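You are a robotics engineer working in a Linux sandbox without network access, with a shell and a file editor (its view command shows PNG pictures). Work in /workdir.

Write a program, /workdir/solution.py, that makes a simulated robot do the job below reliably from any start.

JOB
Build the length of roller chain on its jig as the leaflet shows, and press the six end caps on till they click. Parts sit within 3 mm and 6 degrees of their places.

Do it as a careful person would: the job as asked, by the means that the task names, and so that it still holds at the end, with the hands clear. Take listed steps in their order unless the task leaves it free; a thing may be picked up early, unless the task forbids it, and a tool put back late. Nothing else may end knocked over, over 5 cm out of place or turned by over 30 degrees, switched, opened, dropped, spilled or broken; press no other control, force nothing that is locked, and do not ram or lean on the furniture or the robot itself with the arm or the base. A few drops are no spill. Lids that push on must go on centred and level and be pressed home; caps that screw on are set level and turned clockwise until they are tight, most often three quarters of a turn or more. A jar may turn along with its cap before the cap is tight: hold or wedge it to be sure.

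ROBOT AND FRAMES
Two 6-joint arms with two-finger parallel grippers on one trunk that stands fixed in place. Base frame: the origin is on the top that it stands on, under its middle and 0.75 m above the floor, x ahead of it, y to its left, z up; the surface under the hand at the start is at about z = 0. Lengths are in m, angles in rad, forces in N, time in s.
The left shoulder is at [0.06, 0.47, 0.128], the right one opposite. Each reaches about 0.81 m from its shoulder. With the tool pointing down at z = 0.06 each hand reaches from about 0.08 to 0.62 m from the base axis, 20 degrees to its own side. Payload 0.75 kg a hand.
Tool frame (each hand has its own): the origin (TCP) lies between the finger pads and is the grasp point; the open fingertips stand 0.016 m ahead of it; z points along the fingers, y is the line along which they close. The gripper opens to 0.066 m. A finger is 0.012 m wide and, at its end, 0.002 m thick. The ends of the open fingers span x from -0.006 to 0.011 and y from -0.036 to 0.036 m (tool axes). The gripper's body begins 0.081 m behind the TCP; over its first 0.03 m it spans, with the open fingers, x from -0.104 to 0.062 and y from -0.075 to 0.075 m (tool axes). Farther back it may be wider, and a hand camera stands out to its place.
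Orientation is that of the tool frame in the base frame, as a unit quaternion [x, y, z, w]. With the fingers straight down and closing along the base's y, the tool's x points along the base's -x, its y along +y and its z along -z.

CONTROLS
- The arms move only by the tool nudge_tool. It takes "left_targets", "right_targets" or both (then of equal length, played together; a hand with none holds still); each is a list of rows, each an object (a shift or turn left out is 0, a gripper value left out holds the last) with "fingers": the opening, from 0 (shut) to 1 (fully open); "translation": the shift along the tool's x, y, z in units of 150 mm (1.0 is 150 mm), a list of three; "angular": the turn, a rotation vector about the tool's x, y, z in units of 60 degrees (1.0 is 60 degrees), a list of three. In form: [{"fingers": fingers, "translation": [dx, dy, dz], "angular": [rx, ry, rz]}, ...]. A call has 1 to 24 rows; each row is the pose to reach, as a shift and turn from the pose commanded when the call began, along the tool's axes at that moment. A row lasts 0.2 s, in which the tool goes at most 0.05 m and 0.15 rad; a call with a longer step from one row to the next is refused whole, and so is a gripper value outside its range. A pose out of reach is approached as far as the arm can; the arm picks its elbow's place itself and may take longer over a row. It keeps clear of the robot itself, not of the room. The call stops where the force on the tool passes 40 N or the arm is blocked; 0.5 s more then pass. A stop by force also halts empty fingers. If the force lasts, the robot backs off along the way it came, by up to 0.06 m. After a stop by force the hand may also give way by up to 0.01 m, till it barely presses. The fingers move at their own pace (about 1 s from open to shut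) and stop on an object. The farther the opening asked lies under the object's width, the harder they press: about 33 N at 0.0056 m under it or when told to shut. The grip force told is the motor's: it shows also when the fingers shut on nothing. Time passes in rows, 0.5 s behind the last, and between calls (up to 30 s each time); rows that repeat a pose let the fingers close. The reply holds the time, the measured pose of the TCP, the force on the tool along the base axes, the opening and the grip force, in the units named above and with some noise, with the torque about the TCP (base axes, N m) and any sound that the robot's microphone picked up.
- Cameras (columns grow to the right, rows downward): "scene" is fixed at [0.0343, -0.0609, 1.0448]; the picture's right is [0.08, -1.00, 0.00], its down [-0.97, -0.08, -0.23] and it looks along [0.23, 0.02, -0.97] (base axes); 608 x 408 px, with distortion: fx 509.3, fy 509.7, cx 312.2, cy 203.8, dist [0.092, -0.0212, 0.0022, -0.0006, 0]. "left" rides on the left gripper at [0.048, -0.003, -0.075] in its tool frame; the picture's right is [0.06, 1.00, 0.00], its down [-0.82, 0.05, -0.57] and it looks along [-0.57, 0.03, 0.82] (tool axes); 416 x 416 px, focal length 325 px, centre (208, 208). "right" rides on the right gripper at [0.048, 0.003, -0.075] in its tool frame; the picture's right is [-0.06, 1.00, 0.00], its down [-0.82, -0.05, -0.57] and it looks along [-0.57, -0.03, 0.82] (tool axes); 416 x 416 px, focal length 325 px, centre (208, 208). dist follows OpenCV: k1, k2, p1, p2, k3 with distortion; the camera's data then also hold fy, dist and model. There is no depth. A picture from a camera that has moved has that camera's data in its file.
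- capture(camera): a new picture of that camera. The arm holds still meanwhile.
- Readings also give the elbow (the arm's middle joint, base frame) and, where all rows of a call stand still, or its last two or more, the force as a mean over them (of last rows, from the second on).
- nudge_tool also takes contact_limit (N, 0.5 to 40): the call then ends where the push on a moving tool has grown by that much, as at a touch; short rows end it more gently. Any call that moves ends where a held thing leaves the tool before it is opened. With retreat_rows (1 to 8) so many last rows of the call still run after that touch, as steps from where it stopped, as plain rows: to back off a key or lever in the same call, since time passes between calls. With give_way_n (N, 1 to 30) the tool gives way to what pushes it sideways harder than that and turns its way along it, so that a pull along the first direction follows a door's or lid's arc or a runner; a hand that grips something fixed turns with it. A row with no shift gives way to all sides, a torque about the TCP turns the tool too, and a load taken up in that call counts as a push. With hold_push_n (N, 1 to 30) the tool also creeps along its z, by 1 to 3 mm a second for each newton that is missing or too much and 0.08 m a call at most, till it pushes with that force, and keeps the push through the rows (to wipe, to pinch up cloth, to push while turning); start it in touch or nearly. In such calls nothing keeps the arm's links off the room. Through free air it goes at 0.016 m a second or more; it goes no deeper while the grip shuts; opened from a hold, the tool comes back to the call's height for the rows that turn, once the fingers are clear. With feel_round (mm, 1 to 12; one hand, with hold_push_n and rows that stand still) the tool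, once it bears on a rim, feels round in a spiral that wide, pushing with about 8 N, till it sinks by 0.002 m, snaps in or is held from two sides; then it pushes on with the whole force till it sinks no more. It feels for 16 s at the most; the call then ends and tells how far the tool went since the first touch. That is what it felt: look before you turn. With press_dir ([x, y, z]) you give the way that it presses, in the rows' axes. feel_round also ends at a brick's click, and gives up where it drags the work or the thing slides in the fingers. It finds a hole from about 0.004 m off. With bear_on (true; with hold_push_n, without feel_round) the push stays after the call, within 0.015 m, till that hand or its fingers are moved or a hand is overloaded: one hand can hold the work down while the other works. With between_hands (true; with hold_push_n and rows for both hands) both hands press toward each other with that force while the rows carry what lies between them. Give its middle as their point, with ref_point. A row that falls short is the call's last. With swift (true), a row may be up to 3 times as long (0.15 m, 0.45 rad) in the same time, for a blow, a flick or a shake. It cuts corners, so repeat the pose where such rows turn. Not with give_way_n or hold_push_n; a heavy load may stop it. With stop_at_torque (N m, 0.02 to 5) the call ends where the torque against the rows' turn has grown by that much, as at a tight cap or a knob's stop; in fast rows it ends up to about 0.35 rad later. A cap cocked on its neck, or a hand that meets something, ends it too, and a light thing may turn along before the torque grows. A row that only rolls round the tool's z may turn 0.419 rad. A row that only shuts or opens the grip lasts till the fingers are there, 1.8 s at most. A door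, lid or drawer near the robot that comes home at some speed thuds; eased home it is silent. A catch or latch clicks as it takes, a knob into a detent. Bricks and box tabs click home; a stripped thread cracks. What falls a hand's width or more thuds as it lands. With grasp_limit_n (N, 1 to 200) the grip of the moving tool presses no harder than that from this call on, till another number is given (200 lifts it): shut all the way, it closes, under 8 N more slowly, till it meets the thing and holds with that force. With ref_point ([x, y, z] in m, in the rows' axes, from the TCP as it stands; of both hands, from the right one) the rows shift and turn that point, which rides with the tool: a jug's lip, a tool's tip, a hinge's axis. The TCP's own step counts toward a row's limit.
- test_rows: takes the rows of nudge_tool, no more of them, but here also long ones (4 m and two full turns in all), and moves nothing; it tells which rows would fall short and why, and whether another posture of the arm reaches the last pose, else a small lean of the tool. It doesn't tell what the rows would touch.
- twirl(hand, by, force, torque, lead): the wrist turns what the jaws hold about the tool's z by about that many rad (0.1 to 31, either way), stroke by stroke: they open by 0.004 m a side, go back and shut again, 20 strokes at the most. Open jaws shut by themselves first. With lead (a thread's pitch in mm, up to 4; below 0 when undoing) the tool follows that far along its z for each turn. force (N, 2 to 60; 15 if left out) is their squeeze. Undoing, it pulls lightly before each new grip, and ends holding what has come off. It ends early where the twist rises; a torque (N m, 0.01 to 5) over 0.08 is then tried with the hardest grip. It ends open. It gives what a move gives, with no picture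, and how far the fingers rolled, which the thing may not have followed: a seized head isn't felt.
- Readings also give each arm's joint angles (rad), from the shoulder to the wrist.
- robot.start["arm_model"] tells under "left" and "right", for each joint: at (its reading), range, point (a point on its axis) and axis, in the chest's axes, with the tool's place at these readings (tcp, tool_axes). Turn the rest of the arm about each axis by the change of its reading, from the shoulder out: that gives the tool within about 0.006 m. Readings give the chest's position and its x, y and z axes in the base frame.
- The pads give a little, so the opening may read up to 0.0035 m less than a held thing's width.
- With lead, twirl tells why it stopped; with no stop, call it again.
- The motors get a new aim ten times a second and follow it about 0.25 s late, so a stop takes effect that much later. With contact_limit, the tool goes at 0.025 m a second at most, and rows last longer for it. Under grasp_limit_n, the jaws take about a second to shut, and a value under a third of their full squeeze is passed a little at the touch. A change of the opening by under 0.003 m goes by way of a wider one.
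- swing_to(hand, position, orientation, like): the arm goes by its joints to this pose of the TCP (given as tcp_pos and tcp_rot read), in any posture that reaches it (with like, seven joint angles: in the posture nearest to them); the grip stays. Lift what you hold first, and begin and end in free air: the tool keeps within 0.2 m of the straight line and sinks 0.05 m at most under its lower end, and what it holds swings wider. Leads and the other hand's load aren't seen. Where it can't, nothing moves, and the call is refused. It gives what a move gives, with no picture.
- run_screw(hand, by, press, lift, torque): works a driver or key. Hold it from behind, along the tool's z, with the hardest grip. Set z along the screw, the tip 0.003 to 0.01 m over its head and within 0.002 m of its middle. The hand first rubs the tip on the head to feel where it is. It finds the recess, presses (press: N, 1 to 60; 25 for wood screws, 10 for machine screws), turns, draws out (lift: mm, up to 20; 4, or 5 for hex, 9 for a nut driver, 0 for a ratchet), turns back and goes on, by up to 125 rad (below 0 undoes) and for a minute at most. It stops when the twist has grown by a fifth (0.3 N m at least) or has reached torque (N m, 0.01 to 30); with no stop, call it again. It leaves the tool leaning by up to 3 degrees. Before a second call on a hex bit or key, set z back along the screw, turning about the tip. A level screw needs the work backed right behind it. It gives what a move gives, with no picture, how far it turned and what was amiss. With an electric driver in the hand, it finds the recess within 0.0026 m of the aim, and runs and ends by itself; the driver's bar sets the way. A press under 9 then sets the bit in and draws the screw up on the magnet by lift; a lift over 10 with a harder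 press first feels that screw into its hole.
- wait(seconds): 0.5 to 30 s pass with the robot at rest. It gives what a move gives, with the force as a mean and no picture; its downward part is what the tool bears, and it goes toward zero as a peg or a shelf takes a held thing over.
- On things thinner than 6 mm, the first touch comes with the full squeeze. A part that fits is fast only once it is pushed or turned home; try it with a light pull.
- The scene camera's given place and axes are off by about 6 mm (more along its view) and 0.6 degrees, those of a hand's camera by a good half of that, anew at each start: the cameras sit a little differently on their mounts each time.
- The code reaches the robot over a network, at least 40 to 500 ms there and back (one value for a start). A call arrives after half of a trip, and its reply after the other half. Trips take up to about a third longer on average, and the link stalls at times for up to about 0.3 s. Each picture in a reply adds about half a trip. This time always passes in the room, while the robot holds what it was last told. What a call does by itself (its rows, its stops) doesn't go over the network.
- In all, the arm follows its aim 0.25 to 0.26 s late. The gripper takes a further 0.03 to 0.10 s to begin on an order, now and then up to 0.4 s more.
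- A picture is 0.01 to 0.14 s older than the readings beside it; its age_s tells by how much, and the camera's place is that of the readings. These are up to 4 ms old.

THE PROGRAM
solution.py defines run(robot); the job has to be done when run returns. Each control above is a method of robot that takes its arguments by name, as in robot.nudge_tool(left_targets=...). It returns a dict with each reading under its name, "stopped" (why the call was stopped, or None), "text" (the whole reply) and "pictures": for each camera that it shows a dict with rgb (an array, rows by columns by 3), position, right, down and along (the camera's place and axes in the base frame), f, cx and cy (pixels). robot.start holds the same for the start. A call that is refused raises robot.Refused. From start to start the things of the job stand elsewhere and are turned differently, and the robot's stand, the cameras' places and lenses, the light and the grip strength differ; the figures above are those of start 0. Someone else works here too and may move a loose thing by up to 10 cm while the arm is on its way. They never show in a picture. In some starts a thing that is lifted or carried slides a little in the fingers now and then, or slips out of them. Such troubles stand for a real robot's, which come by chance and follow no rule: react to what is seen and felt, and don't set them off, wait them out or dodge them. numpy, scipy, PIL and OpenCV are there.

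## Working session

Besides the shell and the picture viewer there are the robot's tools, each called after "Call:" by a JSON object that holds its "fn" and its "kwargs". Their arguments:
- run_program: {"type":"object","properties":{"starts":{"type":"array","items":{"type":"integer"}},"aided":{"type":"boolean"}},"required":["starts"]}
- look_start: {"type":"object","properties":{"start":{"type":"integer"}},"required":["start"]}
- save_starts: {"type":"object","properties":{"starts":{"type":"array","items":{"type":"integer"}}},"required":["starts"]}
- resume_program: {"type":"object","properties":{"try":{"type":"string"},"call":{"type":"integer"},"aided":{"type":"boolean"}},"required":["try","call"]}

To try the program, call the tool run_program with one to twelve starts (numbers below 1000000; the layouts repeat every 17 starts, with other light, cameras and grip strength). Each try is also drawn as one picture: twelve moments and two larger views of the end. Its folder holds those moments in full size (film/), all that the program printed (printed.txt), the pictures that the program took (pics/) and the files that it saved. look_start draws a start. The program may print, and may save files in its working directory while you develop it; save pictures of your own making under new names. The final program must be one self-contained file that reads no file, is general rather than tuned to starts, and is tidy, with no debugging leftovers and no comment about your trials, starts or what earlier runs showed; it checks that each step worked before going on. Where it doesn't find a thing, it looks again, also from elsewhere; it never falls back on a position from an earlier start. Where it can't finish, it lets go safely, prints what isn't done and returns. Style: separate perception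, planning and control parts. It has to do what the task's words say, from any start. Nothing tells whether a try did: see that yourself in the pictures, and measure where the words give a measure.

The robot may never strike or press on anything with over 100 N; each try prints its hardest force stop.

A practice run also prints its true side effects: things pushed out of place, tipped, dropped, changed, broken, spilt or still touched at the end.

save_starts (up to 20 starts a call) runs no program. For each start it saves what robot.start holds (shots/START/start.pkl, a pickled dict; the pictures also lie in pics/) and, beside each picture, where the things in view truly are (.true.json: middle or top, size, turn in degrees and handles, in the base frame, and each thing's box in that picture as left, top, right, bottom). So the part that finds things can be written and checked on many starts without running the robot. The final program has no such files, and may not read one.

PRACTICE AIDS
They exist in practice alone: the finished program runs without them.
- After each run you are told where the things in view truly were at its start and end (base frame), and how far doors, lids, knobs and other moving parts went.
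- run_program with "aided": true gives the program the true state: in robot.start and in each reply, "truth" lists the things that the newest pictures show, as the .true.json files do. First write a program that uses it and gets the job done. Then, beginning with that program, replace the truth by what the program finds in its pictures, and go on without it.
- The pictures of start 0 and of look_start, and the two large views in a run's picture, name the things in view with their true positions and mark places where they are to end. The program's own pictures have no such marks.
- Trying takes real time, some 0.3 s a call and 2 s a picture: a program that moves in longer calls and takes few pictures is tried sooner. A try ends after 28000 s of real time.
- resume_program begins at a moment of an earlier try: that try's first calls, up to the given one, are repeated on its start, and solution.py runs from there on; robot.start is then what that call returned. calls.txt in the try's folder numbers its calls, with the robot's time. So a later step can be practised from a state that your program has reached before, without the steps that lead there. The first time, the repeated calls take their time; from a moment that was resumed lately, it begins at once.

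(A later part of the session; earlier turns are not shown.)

View /tmp/a.png

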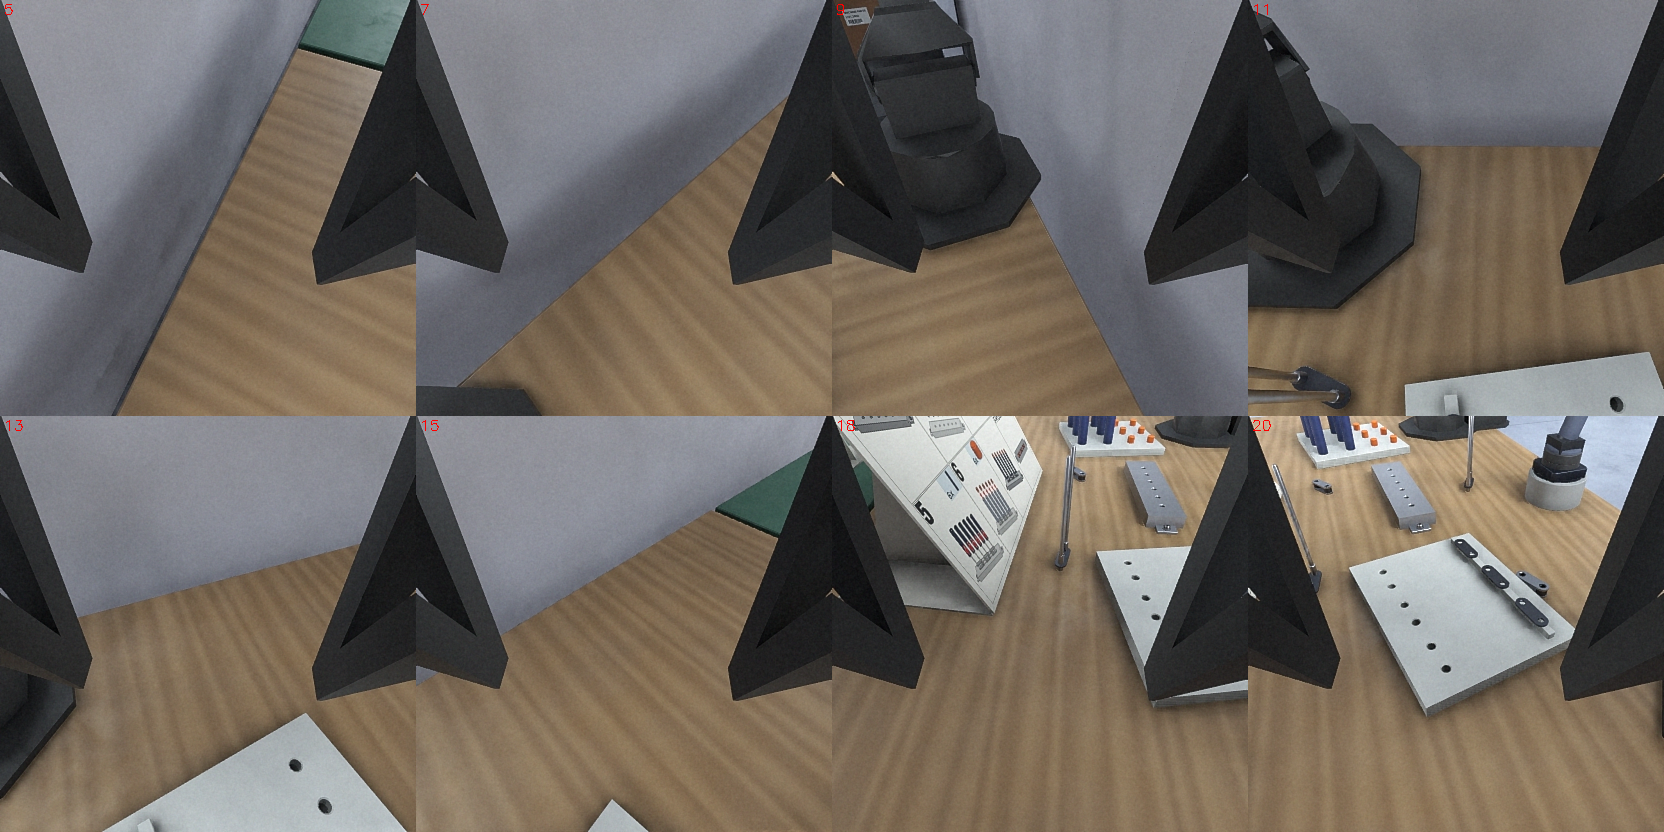

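```bash
cd /workdir; ls; wc -l src/*.py dev/*.py; cat src/a_geometry.py src/b_shape.py src/c_models.py
```

```text
dev
pics
runs
shots
solution.py
src
start0
   109 src/a_geometry.py
   120 src/b_shape.py
   124 src/c_models.py
    95 src/d_kinematics.py
   241 src/e_vision.py
    59 src/f_calibration.py
   133 src/h_planning.py
   140 src/i_control.py
    75 dev/base.py
    39 dev/devwrap.py
    41 dev/e1.py
    17 dev/e10run.py
    59 dev/e11run.py
    25 dev/e2.py
    47 dev/e3.py
    29 dev/e4.py
    20 dev/e4run.py
    26 dev/e5run.py
    39 dev/e6lib.py
    47 dev/e6run.py
    31 dev/e7run.py
    18 dev/e8run.py
    20 dev/e9run.py
    23 dev/fake.py
    28 dev/geo.py
    20 dev/j1.py
    12 dev/j2.py
     9 dev/j3.py
    17 dev/k1.py
    23 dev/k2.py
    23 dev/k3.py
    62 dev/lib.py
    20 dev/mont.py
     9 dev/plot.py
    13 dev/rect.py
    51 dev/s1.py
    54 dev/study.py
    71 dev/study1.py
    32 dev/study2.py
    56 dev/study3.py
    49 dev/study4.py
    14 dev/t1.py
    54 dev/t2.py
    16 dev/t3.py
    12 dev/t4.py
  2222 total
"""Builds a length of roller chain on its jig: pin links, inner links, outer plates, rollers, end caps."""
import itertools

import cv2
import numpy as np
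from scipy.spatial.transform import Rotation

MM = 0.001
DEG = np.pi / 180
UP = np.array([0.0, 0.0, 1.0])


# ======================================================================================================
# Geometry. A pose is a 4 x 4 matrix, a twist is six numbers: a shift, then a rotation vector.
# ======================================================================================================

def rot_x(a):
    c, s = np.cos(a), np.sin(a)
    return np.array([[1.0, 0, 0], [0, c, -s], [0, s, c]])


def rot_y(a):
    c, s = np.cos(a), np.sin(a)
    return np.array([[c, 0, s], [0, 1.0, 0], [-s, 0, c]])


def rot_z(a):
    c, s = np.cos(a), np.sin(a)
    return np.array([[c, -s, 0], [s, c, 0], [0, 0, 1.0]])


def rotation(vector):
    return cv2.Rodrigues(np.array(vector, float))[0]


def pose(position=(0, 0, 0), turn=None):
    T = np.eye(4)
    T[:3, 3] = position
    if turn is not None:
        T[:3, :3] = turn
    return T


def inverse(T):
    return pose(-T[:3, :3].T @ T[:3, 3], T[:3, :3].T)


def carry(T, points):
    return np.asarray(points) @ T[:3, :3].T + T[:3, 3]


def shifted(T, shift):
    return pose(T[:3, 3] + shift, T[:3, :3])


def from_twist(twist):
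    return pose(twist[:3], rotation(twist[3:]))


def to_twist(T):
    return np.r_[T[:3, 3], Rotation.from_matrix(T[:3, :3]).as_rotvec()]


def adjoint(T):
    """The matrix that takes a twist given in the frame T to the frame that T stands in."""
    R, (x, y, z) = T[:3, :3], T[:3, 3]
    return np.block([[R, np.array([[0, -z, y], [z, 0, -x], [-y, x, 0]]) @ R], [np.zeros((3, 3)), R]])


def between(A, B, share):
    """The pose that lies this share of the way from A to B."""
    return A @ from_twist(share * to_twist(inverse(A) @ B))


def norm(v):
    return np.linalg.norm(v, axis=-1)


def unit(v):
    v = np.asarray(v, float)
    return v / np.maximum(norm(v), 1e-12)[..., None]


def circle(angles):
    return np.stack([np.cos(angles), np.sin(angles), 0 * angles], -1)


def steps(half, step):
    """Evenly spaced numbers about zero."""
    return np.arange(-round(half / step), round(half / step) + 1) * step


def grid(*axes):
    return np.array(list(itertools.product(*axes)), float)


def angle_between(a, b):
    return float(np.arccos(np.clip(unit(a) @ unit(b), -1, 1)))


def heading(T):
    return float(np.arctan2(T[1, 0], T[0, 0]))


def frame_along(z, x):
    """The rotation whose z is the given one, with its x as near to the given one as can be."""
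    z = unit(z)
    y = unit(np.cross(z, x))
    return np.column_stack([np.cross(y, z), y, z])


# ======================================================================================================
# Models of the things. They are drawn up in millimetres, with z up from their feet and x along their length.
# ======================================================================================================

class Shape:
    """A rigid thing made of upright cylinders and boxes, with the edges that a picture shows of it."""

    def __init__(self, name):
        self.name = name
        self.cylinders = np.zeros((0, 5))       # x, y, radius, bottom, top
        self.boxes = np.zeros((0, 6))           # x, y, half length, half width, bottom, top
        self.rods = np.zeros((0, 6))            # where outlines are sampled: x, y, radius, z, slope, weight
        self.rims = np.zeros((0, 16))           # point, tangent, both faces' normals, hole, dark hole, weights

    def add_rim(self, points, tangents, face, other_face, weights, hole=False, dark=False):
        """Edges between two faces. The weights hold where one of the faces is in sight, and where both are."""
        columns = np.broadcast_arrays(points * MM, tangents, face, other_face)
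        self.rims = np.vstack([self.rims, np.hstack([*columns, np.tile([hole, dark, *weights], (len(points), 1))])])

    def add_line(self, a, b, face, other_face, count, weights):
        a, b = np.array(a, float), np.array(b, float)
        self.add_rim(a + (np.arange(count)[:, None] + 0.5) / count * (b - a), unit(b - a), face, other_face, weights)

    def add_arc(self, x, y, z, radius, up, count, weights, start=0.0, sweep=2 * np.pi):
        out = circle(start + sweep * (np.arange(count) + 0.5) / count)
        self.add_rim([x, y, z] + radius * out, np.cross(UP, out), up * UP, out, weights)

    def add_hole(self, x, y, z, radius, up, count, dark=True):
        """The mouth of a dark hole, or of one that is seen through."""
        out = circle(2 * np.pi * (np.arange(count) + 0.5) / count)
        self.add_rim([x, y, z] + radius * out, np.cross(UP, out), up * UP, up * UP if dark else -out,
                     (1, float(dark)), True, dark)

    def add_rod(self, x, y, radius, bottom, top, count, top_radius=None, weight=1.0):
        """A cylinder or cone, of which the outline is seen."""
        top_radius = radius if top_radius is None else top_radius
        share = (np.arange(count) + 0.5) / count
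        sizes = np.broadcast_arrays(x, y, radius + share * (top_radius - radius), bottom + share * (top - bottom))
        rest = np.tile([(top_radius - radius) / (top - bottom), weight], (count, 1))
        self.rods = np.vstack([self.rods, np.hstack([np.column_stack(sizes) * MM, rest])])
        self.cylinders = np.vstack([self.cylinders, np.array([x, y, min(radius, top_radius), bottom, top]) * MM])

    def add_block(self, x, y, length, width, bottom, top, spacing=None, weight=1.0):
        """A box; with a spacing, the edges of its top are sampled."""
        self.boxes = np.vstack([self.boxes, np.array([x, y, length / 2, width / 2, bottom, top]) * MM])
        corners = np.array([[1, -1, 0], [1, 1, 0], [-1, 1, 0], [-1, -1, 0]]) * [length / 2, width / 2, 0] + [x, y, top]
        for a, b in zip(corners, np.roll(corners, -1, 0)) if spacing else ():
            self.add_line(a, b, UP, unit(np.cross(b - a, UP)), max(round(norm(b - a) / spacing), 1), (weight, weight))

    def add_link_plate(self, radius, bottom, top, bottom_weights, top_weights):
        self.add_block(0, 0, 2 * PIN_X, 2 * radius, bottom, top)
        for side in (1, -1):
            self.add_rod(side * PIN_X, 0, radius, bottom, top, 0)
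            for z, up, weights in ((bottom, -1, bottom_weights), (top, 1, top_weights)):
                self.add_arc(side * PIN_X, 0, z, radius, up, 12, weights, -side * np.pi / 2, np.pi)
                self.add_line([-PIN_X, side * radius, z], [PIN_X, side * radius, z], up * UP,
                              np.array([0.0, side, 0]), 10, weights)

    def finish(self):
        """Works out the bounds, and balls that fill the cylinders."""
        x, y, radius, bottom, top = self.cylinders.T
        boxes = np.vstack([self.boxes, np.column_stack([x, y, radius, radius, bottom, top])])
        self.low = np.r_[(boxes[:, :2] - boxes[:, 2:4]).min(0), boxes[:, 4].min()]
        self.high = np.r_[(boxes[:, :2] + boxes[:, 2:4]).max(0), boxes[:, 5].max()]
        self.middle, self.radius = (self.low + self.high) / 2, norm(self.high - self.low) / 2
        self.corners = np.array(list(itertools.product(*zip(self.low, self.high))))
        self.balls = np.array([(x, y, z, radius) for x, y, radius, bottom, top in self.cylinders
                               for z in np.linspace(bottom, top, 1 + int((top - bottom) / 0.012))]).reshape(-1, 4)
        return self

    def edges(self, eye):
        """The edges seen from this place: points, tangents, which of them ring a dark hole, and weights."""
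        rims = self.rims
        sight = unit(eye - rims[:, :3])
        faces = sum((sight * rims[:, i:i + 3]).sum(1) > 0.02 for i in (6, 9))
        weights = np.choose(faces, [0, rims[:, 14], rims[:, 15]])
        parts = [np.column_stack([rims[:, :6], rims[:, 12:14], weights])[weights > 0]]
        x, y, radius, z, slope, weight = self.rods.T
        cosine = (radius + slope * (eye[2] - z)) / np.maximum(np.hypot(eye[0] - x, eye[1] - y), 1e-9)
        for side in (1, -1):
            out = circle(np.arctan2(eye[1] - y, eye[0] - x) + side * np.arccos(np.clip(cosine, -1, 1)))
            rows = np.column_stack([np.column_stack([x, y, z]) + radius[:, None] * out, slope[:, None] * out + UP,
                                    0 * z, 0 * z, weight])
            parts.append(rows[np.abs(cosine) < 0.9])
        rows = np.vstack(parts)
        mouths = rows[:, :3] + rows[:, 6:7] * np.sign(eye[2] - rows[:, 2:3]) * UP * 2.2 * MM
        rows = rows[~self.hides(mouths, eye, -0.1 * MM)]
        return rows[:, :3], rows[:, 3:6], rows[:, 7] > 0, rows[:, 8]

    def hides(self, points, eye, margin):
        """Which points the thing, grown by the margin, hides from the eye."""
        ray = eye - points
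        ray = np.where(np.abs(ray) < 1e-9, 1e-9, ray)[:, None, :]
        points = points[:, None, :]
        hidden = np.zeros(len(points), bool)
        if len(self.cylinders):
            x, y, radius, bottom, top = self.cylinders.T
            t0, t1 = (bottom - margin - points[..., 2]) / ray[..., 2], (top + margin - points[..., 2]) / ray[..., 2]
            first, last = np.maximum(np.minimum(t0, t1), 0), np.minimum(np.maximum(t0, t1), 1)
            dx, dy = points[..., 0] - x, points[..., 1] - y
            t = np.clip(-(dx * ray[..., 0] + dy * ray[..., 1]) / (ray[..., :2] ** 2).sum(-1), first, last)
            hidden |= ((first < last) & (np.hypot(dx + t * ray[..., 0], dy + t * ray[..., 1]) < radius + margin)).any(1)
        if len(self.boxes):
            x, y, a, b, bottom, top = self.boxes.T
            t0 = (np.column_stack([x - a, y - b, bottom]) - margin - points) / ray
            t1 = (np.column_stack([x + a, y + b, top]) + margin - points) / ray
            first, last = np.maximum(np.minimum(t0, t1).max(-1), 0), np.minimum(np.maximum(t0, t1).min(-1), 1)
            hidden |= (first < last).any(1)
        return hidden

    def distance(self, points):
        """How far each point is from the thing; below zero inside it."""
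        px, py, pz = points.T[:, :, None]
        x, y, radius, bottom, top = self.cylinders.T
        round_gaps = np.stack([np.hypot(px - x, py - y) - radius, np.maximum(bottom - pz, pz - top)], -1)
        x, y, a, b, bottom, top = self.boxes.T
        box_gaps = np.stack([np.abs(px - x) - a, np.abs(py - y) - b, np.maximum(bottom - pz, pz - top)], -1)
        return np.hstack([norm(np.maximum(g, 0)) + np.minimum(g.max(-1), 0) for g in (round_gaps, box_gaps)]).min(1)


PIN_X = 31.75 / 2


def pin_link_shape(foot=3.8, plate=7.8, pb=8.9, pt=11.1, collar=3.95, ct=25.0, pin=2.7, tip=1.6, top=145.0):
    shape = Shape('pin link')
    shape.add_link_plate(plate, pb, pt, (1, 0), (1, 0))
    for x in (PIN_X, -PIN_X):
        shape.add_rod(x, 0, foot, 0, pb, 2, weight=0.5)
        shape.add_arc(x, 0, 0, foot, -1, 6, (0.5, 0))
        shape.add_rod(x, 0, collar, pt, ct, 3, weight=0.5)
        shape.add_rod(x, 0, pin, ct, top - 2, 16, weight=0.7)
        shape.add_rod(x, 0, pin, top - 2, top, 0, tip)
        shape.add_arc(x, 0, top, tip, 1, 8, (0.7, 0))
        shape.add_arc(x, 0, ct, collar, 1, 8, (0, 0.3))
    return shape.finish()


def inner_link_shape(plate=7.85, thick=2.0, top=14.0, bush=7.45, hole=4.4, sink=0.2):
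    shape = Shape('inner link')
    shape.add_link_plate(plate, 0, thick, (0.7, 0.7), (0.4, 0.2))
    shape.add_link_plate(plate, top - thick, top, (0.4, 0.2), (1, 0.7))
    for x in (PIN_X, -PIN_X):
        shape.add_rod(x, 0, bush, thick, top - thick, 3)
        shape.add_hole(x, 0, top - sink, hole, 1, 10)
        shape.add_hole(x, 0, sink, hole, -1, 10)
    return shape.finish()


def outer_plate_shape(plate=7.85, top=2.2, hole=3.05, sink=0.5):
    shape = Shape('outer plate')
    shape.add_link_plate(plate, 0, top, (1, 0), (1, 0))
    for x in (PIN_X, -PIN_X):
        shape.add_hole(x, 0, top - sink, hole, 1, 10, dark=False)
        shape.add_hole(x, 0, sink, hole, -1, 10, dark=False)
    return shape.finish()


def roller_shape(radius=10.27, top=108.0, hole=4.45, rim=0.3):
    shape = Shape('roller')
    shape.add_rod(0, 0, radius, 0, top, 24)
    for z, up in ((0, -1), (top, 1)):
        shape.add_arc(0, 0, z - up * rim, radius, up, 24, (1, 0.5))
        shape.add_hole(0, 0, z, hole, up, 12)
    return shape.finish()


def end_cap_shape(radius=7.9, shoulder=12.0, top=13.7, flat=6.5, hole=3.0):
    shape = Shape('end cap')
    shape.add_rod(0, 0, radius, 0, shoulder, 5)
    shape.add_rod(0, 0, radius, shoulder, top, 0, flat)
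    shape.add_arc(0, 0, 0, radius, -1, 24, (1, 0.5))
    shape.add_arc(0, 0, shoulder, radius, 1, 20, (0.6, 0.3))
    shape.add_arc(0, 0, top, flat, 1, 20, (0.8, 0.8))
    shape.add_hole(0, 0, 0, hole, -1, 10)
    return shape.finish()


def jig_shape(length=230.0, width=60.3, top=21.0, hole=4.1, sink=1.0):
    shape = Shape('jig')
    shape.add_block(0, 0, length, width, 0, top, 6)
    shape.add_block(0, 0, 266, 30, 0, 9)
    for i in range(6):
        shape.add_hole((2 * i - 5) * PIN_X, 0, top - sink, hole, 1, 12)
    return shape.finish()


def plate_tray_shape(length=230.0, width=180.0, top=16.0, hy=55.0, ry=-55.0, rl=205.0, rw=9.0, rt=24.0):
    shape = Shape('plate tray')
    shape.add_block(0, 0, length, width, 0, top, 8)
    shape.add_block(0, ry, rl, rw, top, rt, 12, 0.3)
    for x in (-70, 0, 70):
        for side in (1, -1):
            shape.add_hole(x + side * PIN_X, hy, top - 1, 4.1, 1, 8)
    return shape.finish()


def roller_tray_shape(length=211.0, width=210.0, top=16.0):
    shape = Shape('roller tray')
    shape.add_block(0, 0, length, width, 0, top, 8)
    return shape.finish()


def block_shape(name, length, width, height):
    shape = Shape(name)
    shape.add_block(0, 0, length, width, 0, height)
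    return shape.finish()


def post_shape(name, *levels):
    """Upright cylinders on one axis, each given by its radius and its height."""
    shape = Shape(name)
    for radius, height in levels:
        shape.add_rod(0, 0, radius, 0, height, 0)
    return shape.finish()


PIN_LINK, INNER_LINK, OUTER_PLATE = pin_link_shape(), inner_link_shape(), outer_plate_shape()
ROLLER, END_CAP = roller_shape(), end_cap_shape()
JIG, PLATE_TRAY, ROLLER_TRAY = jig_shape(), plate_tray_shape(), roller_tray_shape()


class Thing:
    """A shape at a pose."""

    def __init__(self, shape, T):
        self.shape, self.pose = shape, T

    @property
    def middle(self):
        return carry(self.pose, self.shape.middle)

    def distance(self, points):
        return self.shape.distance(carry(inverse(self.pose), points))

    def hides(self, points, eye, margin):
        ray = eye - points
        along = np.clip(((self.middle - points) * ray).sum(1) / (ray * ray).sum(1), 0, 1)
        hidden = norm(points + along[:, None] * ray - self.middle) < self.shape.radius + max(margin, 0)
        if hidden.any():
            to_own = inverse(self.pose)
            hidden[hidden] = self.shape.hides(carry(to_own, points[hidden]), carry(to_own, eye), margin)
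        return hidden
```

```bash
cd /workdir; cat src/d_kinematics.py src/e_vision.py
```

```text
# ======================================================================================================
# Kinematics
# ======================================================================================================

SIDES = ('left', 'right')
UPPER_ARM = np.array([0.0595, 0.0, 0.3])
FOREARM, HAND_LENGTH, WRIST_REACH = 0.3, 0.2, 0.592
JOINT_LOW = np.array([-2.9, -1.72, 0.1, -2.8, 0.2, -2.9])
JOINT_HIGH = np.array([2.9, 1.17, 3.02, 2.8, 2.12, 2.9])
FULL_OPENING = 0.066


class Kinematics:
    """One arm's joints, and how its true hand and camera stand off from what the motors read."""

    # Spread of the errors: camera mount (6), joint zeros (6), the arm's stand (6).
    SPREAD = np.r_[3 * MM, 3 * MM, 6 * MM, [0.005] * 3, 0.015, 0.02, 0.02, 0.05, 0.05, 0.05, [3 * MM] * 3, [0.008] * 3]

    def __init__(self, side):
        self.side = side
        self.sign = 1.0 if side == 'right' else -1.0
        self.shoulder = np.array([0.06, -0.47 * self.sign, 0.128])
        self.errors = np.zeros(18)
        self.given_mount = np.eye(4)

    def chain(self, q):
        """The tool's pose, and a point on each joint's axis with that axis."""
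        R1 = rot_z(self.sign * q[0])
        elbow = self.shoulder + R1 @ rot_y(q[1]) @ UPPER_ARM
        R3 = R1 @ rot_y(q[1] + q[2])
        wrist = elbow + FOREARM * R3[:, 2]
        R5 = R3 @ rot_z(self.sign * q[3]) @ rot_y(q[4])
        tool = pose(wrist + HAND_LENGTH * R5[:, 2], R5 @ rot_z(self.sign * q[5]))
        points = np.array([self.shoulder, self.shoulder, elbow, wrist, wrist, wrist])
        axes = np.array([self.sign * UP, R1[:, 1], R1[:, 1], self.sign * R3[:, 2], R5[:, 1], self.sign * R5[:, 2]])
        return tool, points, axes

    def read_pose(self, q):
        return self.chain(q)[0]

    def jacobian(self, q):
        tool, points, axes = self.chain(q)
        return np.vstack([np.cross(axes, tool[:3, 3] - points).T, axes.T])

    def stand(self):
        return pose(self.shoulder) @ from_twist(self.errors[12:]) @ pose(-self.shoulder)

    def tool(self, q):
        return self.stand() @ self.read_pose(q + self.errors[6:12])

    def mount(self):
        return self.given_mount @ from_twist(self.errors[:6])

    def camera(self, q):
        return self.tool(q) @ self.mount()

    def camera_by_errors(self, q):
        """How the camera moves, as a twist in its own frame, with each of the errors."""
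        _, points, axes = self.chain(q + self.errors[6:12])
        to_camera = adjoint(inverse(self.camera(q)) @ self.stand())
        return np.hstack([np.eye(6), to_camera @ np.vstack([np.cross(points, axes).T, axes.T]),
                          to_camera @ adjoint(pose(self.shoulder))])

    def refine(self, q, position, turn, turn_noise):
        """Joint angles that agree with the coarse angle readings and with the finer readings of the pose."""
        read = self.read_pose(q)
        miss = np.r_[position - read[:3, 3], Rotation.from_matrix(turn @ read[:3, :3].T).as_rotvec()]
        weights = np.r_[[1 / (0.12 * MM)] * 3, [1 / turn_noise] * 3]
        A = np.vstack([self.jacobian(q) * weights[:, None], np.eye(6) / 0.001])
        return q + np.linalg.lstsq(A, np.r_[miss * weights, np.zeros(6)], rcond=None)[0]

    def solve(self, T, checked=True):
        """The joint readings that bring the true tool to this pose, or None if it is out of reach."""
        T = inverse(self.stand()) @ T
        wrist = T[:3, 3] - HAND_LENGTH * T[:3, 2] - self.shoulder
        upper, distance = norm(UPPER_ARM), norm(wrist)
        if checked and not (0.13 < distance < WRIST_REACH and np.hypot(wrist[0], wrist[1]) > 0.03):
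            return None
        crank = np.arctan2(UPPER_ARM[0], UPPER_ARM[2])
        bend = np.arccos(np.clip((distance ** 2 - upper ** 2 - FOREARM ** 2) / (2 * upper * FOREARM), -1, 1))
        waist = np.arctan2(wrist[1], wrist[0])
        lift = np.arctan2(np.hypot(wrist[0], wrist[1]), wrist[2]) - crank \
            - np.arctan2(FOREARM * np.sin(bend), upper + FOREARM * np.cos(bend))
        M = (rot_z(waist) @ rot_y(lift + bend + crank)).T @ T[:3, :3]
        q = np.array([self.sign * waist, lift, bend + crank, self.sign * np.arctan2(M[1, 2], M[0, 2]),
                      np.arccos(np.clip(M[2, 2], -1, 1)), self.sign * np.arctan2(M[2, 1], -M[2, 0])])
        q -= self.errors[6:12]
        return q if not checked or (np.all(q > JOINT_LOW) and np.all(q < JOINT_HIGH)) else None


def hand_turn(azimuth, lean):
    """The fingers point down and lean towards the azimuth; the camera is behind them and looks that way."""
    return rot_z(azimuth) @ rot_y(np.pi - lean)


# ======================================================================================================
# Perception: pictures, and fitting the models to their edges
# ======================================================================================================

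COLOUR_MIX = np.array([[1 / 3, 1 / 3, 1 / 3], [0.9, 0, -0.9], [-0.5, 1, -0.5]], np.float32)
FINGER_OUTLINE = np.array([[7.6, 0, 16.6], [-2, 0, 16.6], [7.9, 1.8, 16], [-19, 4.7, -30], [-31, 8, -62],
                           [16.2, 19.7, -25], [22, 33, -55], [-30, 70, -62], [20, 70, -62]]) * MM


def doubled(vectors):
    """Plane vectors with their angles doubled, so that opposite ones count alike."""
    x, y = vectors[..., 0], vectors[..., 1]
    return np.stack([x * x - y * y, 2 * x * y], -1)


def edge_field(rgb):
    """A picture's edges: their doubled normals, which near a length of one at clear edges."""
    mixed = cv2.GaussianBlur(rgb.astype(np.float32) @ COLOUR_MIX.T, (0, 0), 0.6)
    slopes = np.stack([cv2.Sobel(mixed, -1, dx, 1 - dx, scale=1 / 8) for dx in (1, 0)], -1)
    return doubled(slopes).sum(2) / ((slopes ** 2).sum((2, 3))[..., None] + 4.0 ** 2)


def camera_pose(picture):
    axes = np.column_stack([picture['right'], picture['down'], picture['along']])
    return pose(picture['position'], Rotation.from_matrix(axes).as_matrix())


class View:
    """A hand camera's picture, with the joint angles that it was taken at."""

    def __init__(self, picture, kinematics, q, opening):
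        self.kin, self.q, self.opening = kinematics, q, opening
        self.focal, self.centre = picture['f'], np.array([picture['cx'], picture['cy']]) - 0.5
        self.rgb = cv2.GaussianBlur(np.ascontiguousarray(picture['rgb'], np.uint8), (0, 0), 0.6)
        self.reset()

    def reset(self):
        """Places the camera and marks what the fingers leave free, by what is known of the arm by now."""
        self.place(np.zeros(6))
        self.fields = {}
        self.free = np.zeros(self.rgb.shape[:2], np.uint8)
        self.free[2:-2, 2:-2] = 1
        for side in (1, -1):
            corners = self.project(carry(self.tool, (FINGER_OUTLINE + [0, self.opening / 2, 0]) * [1, side, 1]))
            cv2.fillConvexPoly(self.free, cv2.convexHull(np.round(corners).astype(np.int32)), 0)
        self.free = cv2.erode(self.free, np.ones((5, 5), np.uint8))

    def place(self, nudge):
        """Puts the camera where the arm holds it, but for a small twist."""
        self.nudge = nudge
        self.pose = self.kin.camera(self.q) @ from_twist(nudge)
        self.tool = self.pose @ inverse(self.kin.mount())
        self.eye = self.pose[:3, 3]

    def project(self, points):
        local = (points - self.eye) @ self.pose[:3, :3]
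        return np.where(local[..., 2:] > 0.005, local[..., :2] / np.maximum(local[..., 2:], 0.005) * self.focal, 1e4) \
            + self.centre

    def pick(self, image, pixels):
        """The image's values at the nearest pixels."""
        last = np.array(image.shape[1::-1]) - 1
        pixels = np.clip(pixels + 0.5, 0, last).astype(int)
        return image[pixels[..., 1], pixels[..., 0]]

    def colours(self, pixels):
        flat = pixels.reshape(len(pixels), -1, 2).astype(np.float32)
        return cv2.remap(self.rgb, flat, None, cv2.INTER_LINEAR, borderMode=cv2.BORDER_REPLICATE) \
            .reshape(pixels.shape[:-1] + (3,)).astype(np.float32)

    def shows(self, points, scenery=(), margin=0.0):
        seen = self.pick(self.free, self.project(points)) > 0
        for thing in scenery:
            if seen.any():
                seen[seen] = ~thing.hides(points[seen], self.eye, margin)
        return seen

    def edges(self, thing, scenery=()):
        """The thing's edges that are in sight: points (in its frame), their normals in the picture, which of them
        ring a dark hole (the normal points out of it), and weights."""
        points, tangents, dark, weights = thing.shape.edges(carry(inverse(thing.pose), self.eye))
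        seen = self.shows(carry(thing.pose, points), [other for other in scenery if other is not thing], -0.15 * MM)
        points, tangents = points[seen], tangents[seen]
        at, along, out = self.project(carry(thing.pose, points + 0.1 * MM * np.array(
            [0 * tangents, tangents, np.cross(tangents, UP)])))
        normals = unit(along - at)[:, ::-1] * [1, -1]
        normals *= np.where(((out - at) * normals).sum(1) < 0, -1, 1)[:, None]
        return points, normals, dark[seen], weights[seen]

    def match(self, pixels, normals, dark, reach):
        """How far along each normal the picture has an edge, and how clear that is."""
        offsets = np.arange(-np.ceil(2 * reach) - 2, np.ceil(2 * reach) + 3) / 2
        sideways = np.array([-0.8, 0, 0.8])[:, None] * (normals[:, ::-1] * [1, -1])[:, None, None]
        profile = self.colours(pixels[:, None, None] + offsets[:, None, None] * normals[:, None, None] + sideways)
        steps = (profile[:, 2:] - profile[:, :-2]).mean(2) @ COLOUR_MIX.T
        strength = np.where(dark[:, None], np.maximum(steps[..., 0], 0), norm(steps))
        before, here, after, offsets = strength[:, :-2], strength[:, 1:-1], strength[:, 2:], offsets[2:-2]
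        merit = (here >= before) * (here > after) * np.sqrt(here) * np.exp(-(offsets / reach) ** 2)
        best = np.arange(len(merit)), merit.argmax(1)
        a, b, c = before[best], here[best], after[best]
        fine = np.clip(0.25 * (a - c) / np.minimum(a - 2 * b + c, -1e-6), -0.25, 0.25)
        return offsets[best[1]] + fine, (merit[best] > 0) * np.clip((b - 3) / 7, 0, 1)

    def field(self, blur):
        if blur not in self.fields:
            field = edge_field(self.rgb) * self.free[..., None]
            self.fields[blur] = (127 * cv2.GaussianBlur(field, (0, 0), blur)).astype(np.int8)
        return self.fields[blur]

    def agreement(self, pixels, normals, blur):
        """How well the picture has edges with these normals at these pixels, from -1 to 1."""
        found, wanted = self.pick(self.field(blur), pixels), doubled(normals)
        return (found[..., 0] * wanted[:, 0] + found[..., 1] * wanted[:, 1]) / 127


class Chart:
    """A grid over a part of the table, onto which pictures are laid. Its columns go along x, its rows along y."""

    def __init__(self, low, high, step):
        self.step = step
        x, y = np.meshgrid(np.arange(low[0], high[0], step), np.arange(low[1], high[1], step))
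        self.places = np.dstack([x, y, 0 * x])

    def outlines(self, views, height, blur):
        """The edges that the views show in the level at this height, as their mean over the views."""
        total, count = 0.0, 0.0
        for view in views:
            pixels = view.project(self.places + height * UP)
            seen = cv2.erode(view.pick(view.free, pixels), np.ones((3, 3), np.uint8)).astype(np.float32)[..., None]
            total, count = total + edge_field(view.colours(pixels)) * seen, count + seen
        return cv2.GaussianBlur(total / np.maximum(count, 1), (0, 0), blur / self.step)

    def best_outline(self, field, shape, yaws, scales=(1.0,)):
        """The score, pose and scale with which the shape, seen from above, best fits the field of edges."""
        points, tangents, _, weights = shape.edges(10 * UP)
        best = (-np.inf, None, None)
        for yaw, scale in itertools.product(yaws, scales):
            cells = np.round(scale * (points @ rot_z(yaw).T)[:, :2] / self.step).astype(int)
            corner = cells.min(0)
            template = np.zeros((*(np.ptp(cells, axis=0)[::-1] + 1), 2), np.float32)
            np.add.at(template, tuple((cells - corner).T[::-1]),
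                      -doubled(tangents @ rot_z(yaw).T) * weights[:, None] / weights.sum())
            _, score, _, (column, row) = cv2.minMaxLoc(cv2.matchTemplate(field, template, cv2.TM_CCORR))
            if score > best[0]:
                best = score, pose(self.places[row, column] - np.r_[corner, 0] * self.step, rot_z(yaw)), scale
        return best


class Guess:
    """A thing that is thought to lie where it is now, but for a twist about a frame with a given spread."""

    def __init__(self, thing, spread, frame=None):
        self.thing, self.spread = thing, np.array(spread, float)
        self.frame = pose(thing.middle) if frame is None else frame
        self.local = inverse(self.frame) @ thing.pose
        self.twist = np.zeros(6)

    def place(self, twist):
        self.twist = twist
        self.thing.pose = self.frame @ from_twist(twist) @ self.local

    def slopes(self, points, gradients):
        """Takes gradients by the points' places to gradients by the twist."""
        axes, pivot = self.frame[:3, :3], carry(self.frame, self.twist[:3])
        return np.hstack([gradients @ axes, np.cross(points - pivot, gradients) @ axes])


STEADY = np.array([0.25 * MM, 0.25 * MM, 0.5 * MM, 0.0008, 0.0008, 0.0008])


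def fit(views, guesses, reaches, scenery=(), wobble=None, arms=()):
    """Moves the guessed things till their edges lie on the pictures' edges, which are sought within each of the
    reaches (in pixels) in turn. With a wobble, each camera may move by so much too; with arms, their errors are
    fitted as well."""
    spreads = [guess.spread for guess in guesses] + [kin.SPREAD for kin in arms] \
        + ([] if wobble is None else [wobble] * len(views))
    slots = np.split(np.arange(sum(map(len, spreads))), np.cumsum([len(s) for s in spreads])[:-1])
    spread = np.concatenate(spreads)
    arm_slots, view_slots = dict(zip(arms, slots[len(guesses):])), slots[len(guesses) + len(arms):]
    for reach in reaches:
        sightings = []
        for (v, view), (g, guess) in itertools.product(enumerate(views), enumerate(guesses)):
            points, normals, dark, weights = view.edges(guess.thing, scenery)
            if len(points) > 3:
                pixels = view.project(carry(guess.thing.pose, points))
                offsets, clear = view.match(pixels, normals, dark, reach)
                sightings.append((v, g, points, normals, (pixels * normals).sum(1) + offsets, weights * clear))
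        for scale in (0.6 * reach, 0.4 * reach, 0.3 * reach):
            state = np.concatenate([guess.twist for guess in guesses] + [kin.errors for kin in arms]
                                   + [view.nudge for view in views if wobble is not None])
            H, b = np.zeros((len(state), len(state))), np.zeros(len(state))
            for v, g, points, normals, found, weights in sightings:
                view, points = views[v], carry(guesses[g].thing.pose, points)
                local = (points - view.eye) @ view.pose[:3, :3]
                misses = found - (view.project(points) * normals).sum(1)
                by_local = np.column_stack([normals, -(normals * local[:, :2]).sum(1) / local[:, 2]]) \
                    * view.focal / local[:, 2:]
                by_camera = np.hstack([-by_local, np.cross(by_local, local)])
                columns = [(slots[g], guesses[g].slopes(points, by_local @ view.pose[:3, :3].T))]
                if view.kin in arm_slots:
                    columns.append((arm_slots[view.kin], by_camera @ view.kin.camera_by_errors(view.q)))
                if wobble is not None:
                    columns.append((view_slots[v], by_camera))
                where, J = np.concatenate([c[0] for c in columns]), np.hstack([c[1] for c in columns])
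                weighted = J.T * weights / (1 + (misses / scale) ** 2) ** 2 / max(scale, 0.6) ** 2
                H[np.ix_(where, where)] += weighted @ J
                b[where] += weighted @ misses
            state = state + spread * np.linalg.solve(H * np.outer(spread, spread) + np.eye(len(state)),
                                                     b * spread - state / np.maximum(spread, 1e-12))
            for guess, slot in zip(guesses, slots):
                guess.place(state[slot])
            for kin, slot in arm_slots.items():
                kin.errors = state[slot]
            for v, view in enumerate(views):
                view.place(view.nudge if wobble is None else state[view_slots[v]])


def support(views, thing, scenery=()):
    """The share of the thing's edges in sight that the pictures bear out, and how much of them is in sight."""
    total = count = 0.0
    for view in views:
        points, normals, dark, weights = view.edges(thing, scenery)
        total += weights @ view.agreement(view.project(carry(thing.pose, points)), normals, 0.5)
        count += weights.sum()
    return total / max(count, 1.0), count


def search(views, shape, poses, shifts, blur, scenery=()):
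    """Tries each pose with each shift. Returns for each pose its best score and the thing so shifted, best first."""
    found = []
    for T in poses:
        thing, totals, count = Thing(shape, T), np.zeros(len(shifts)), 5.0
        for view in views:
            points, normals, _, weights = view.edges(thing, scenery)
            pixels = view.project(carry(T, points) + shifts[:, None])
            totals += view.agreement(pixels, normals, blur) @ weights
            count += weights.sum()
        found.append((totals.max() / count, Thing(shape, shifted(T, shifts[totals.argmax()]))))
    return sorted(found, key=lambda entry: -entry[0])
```

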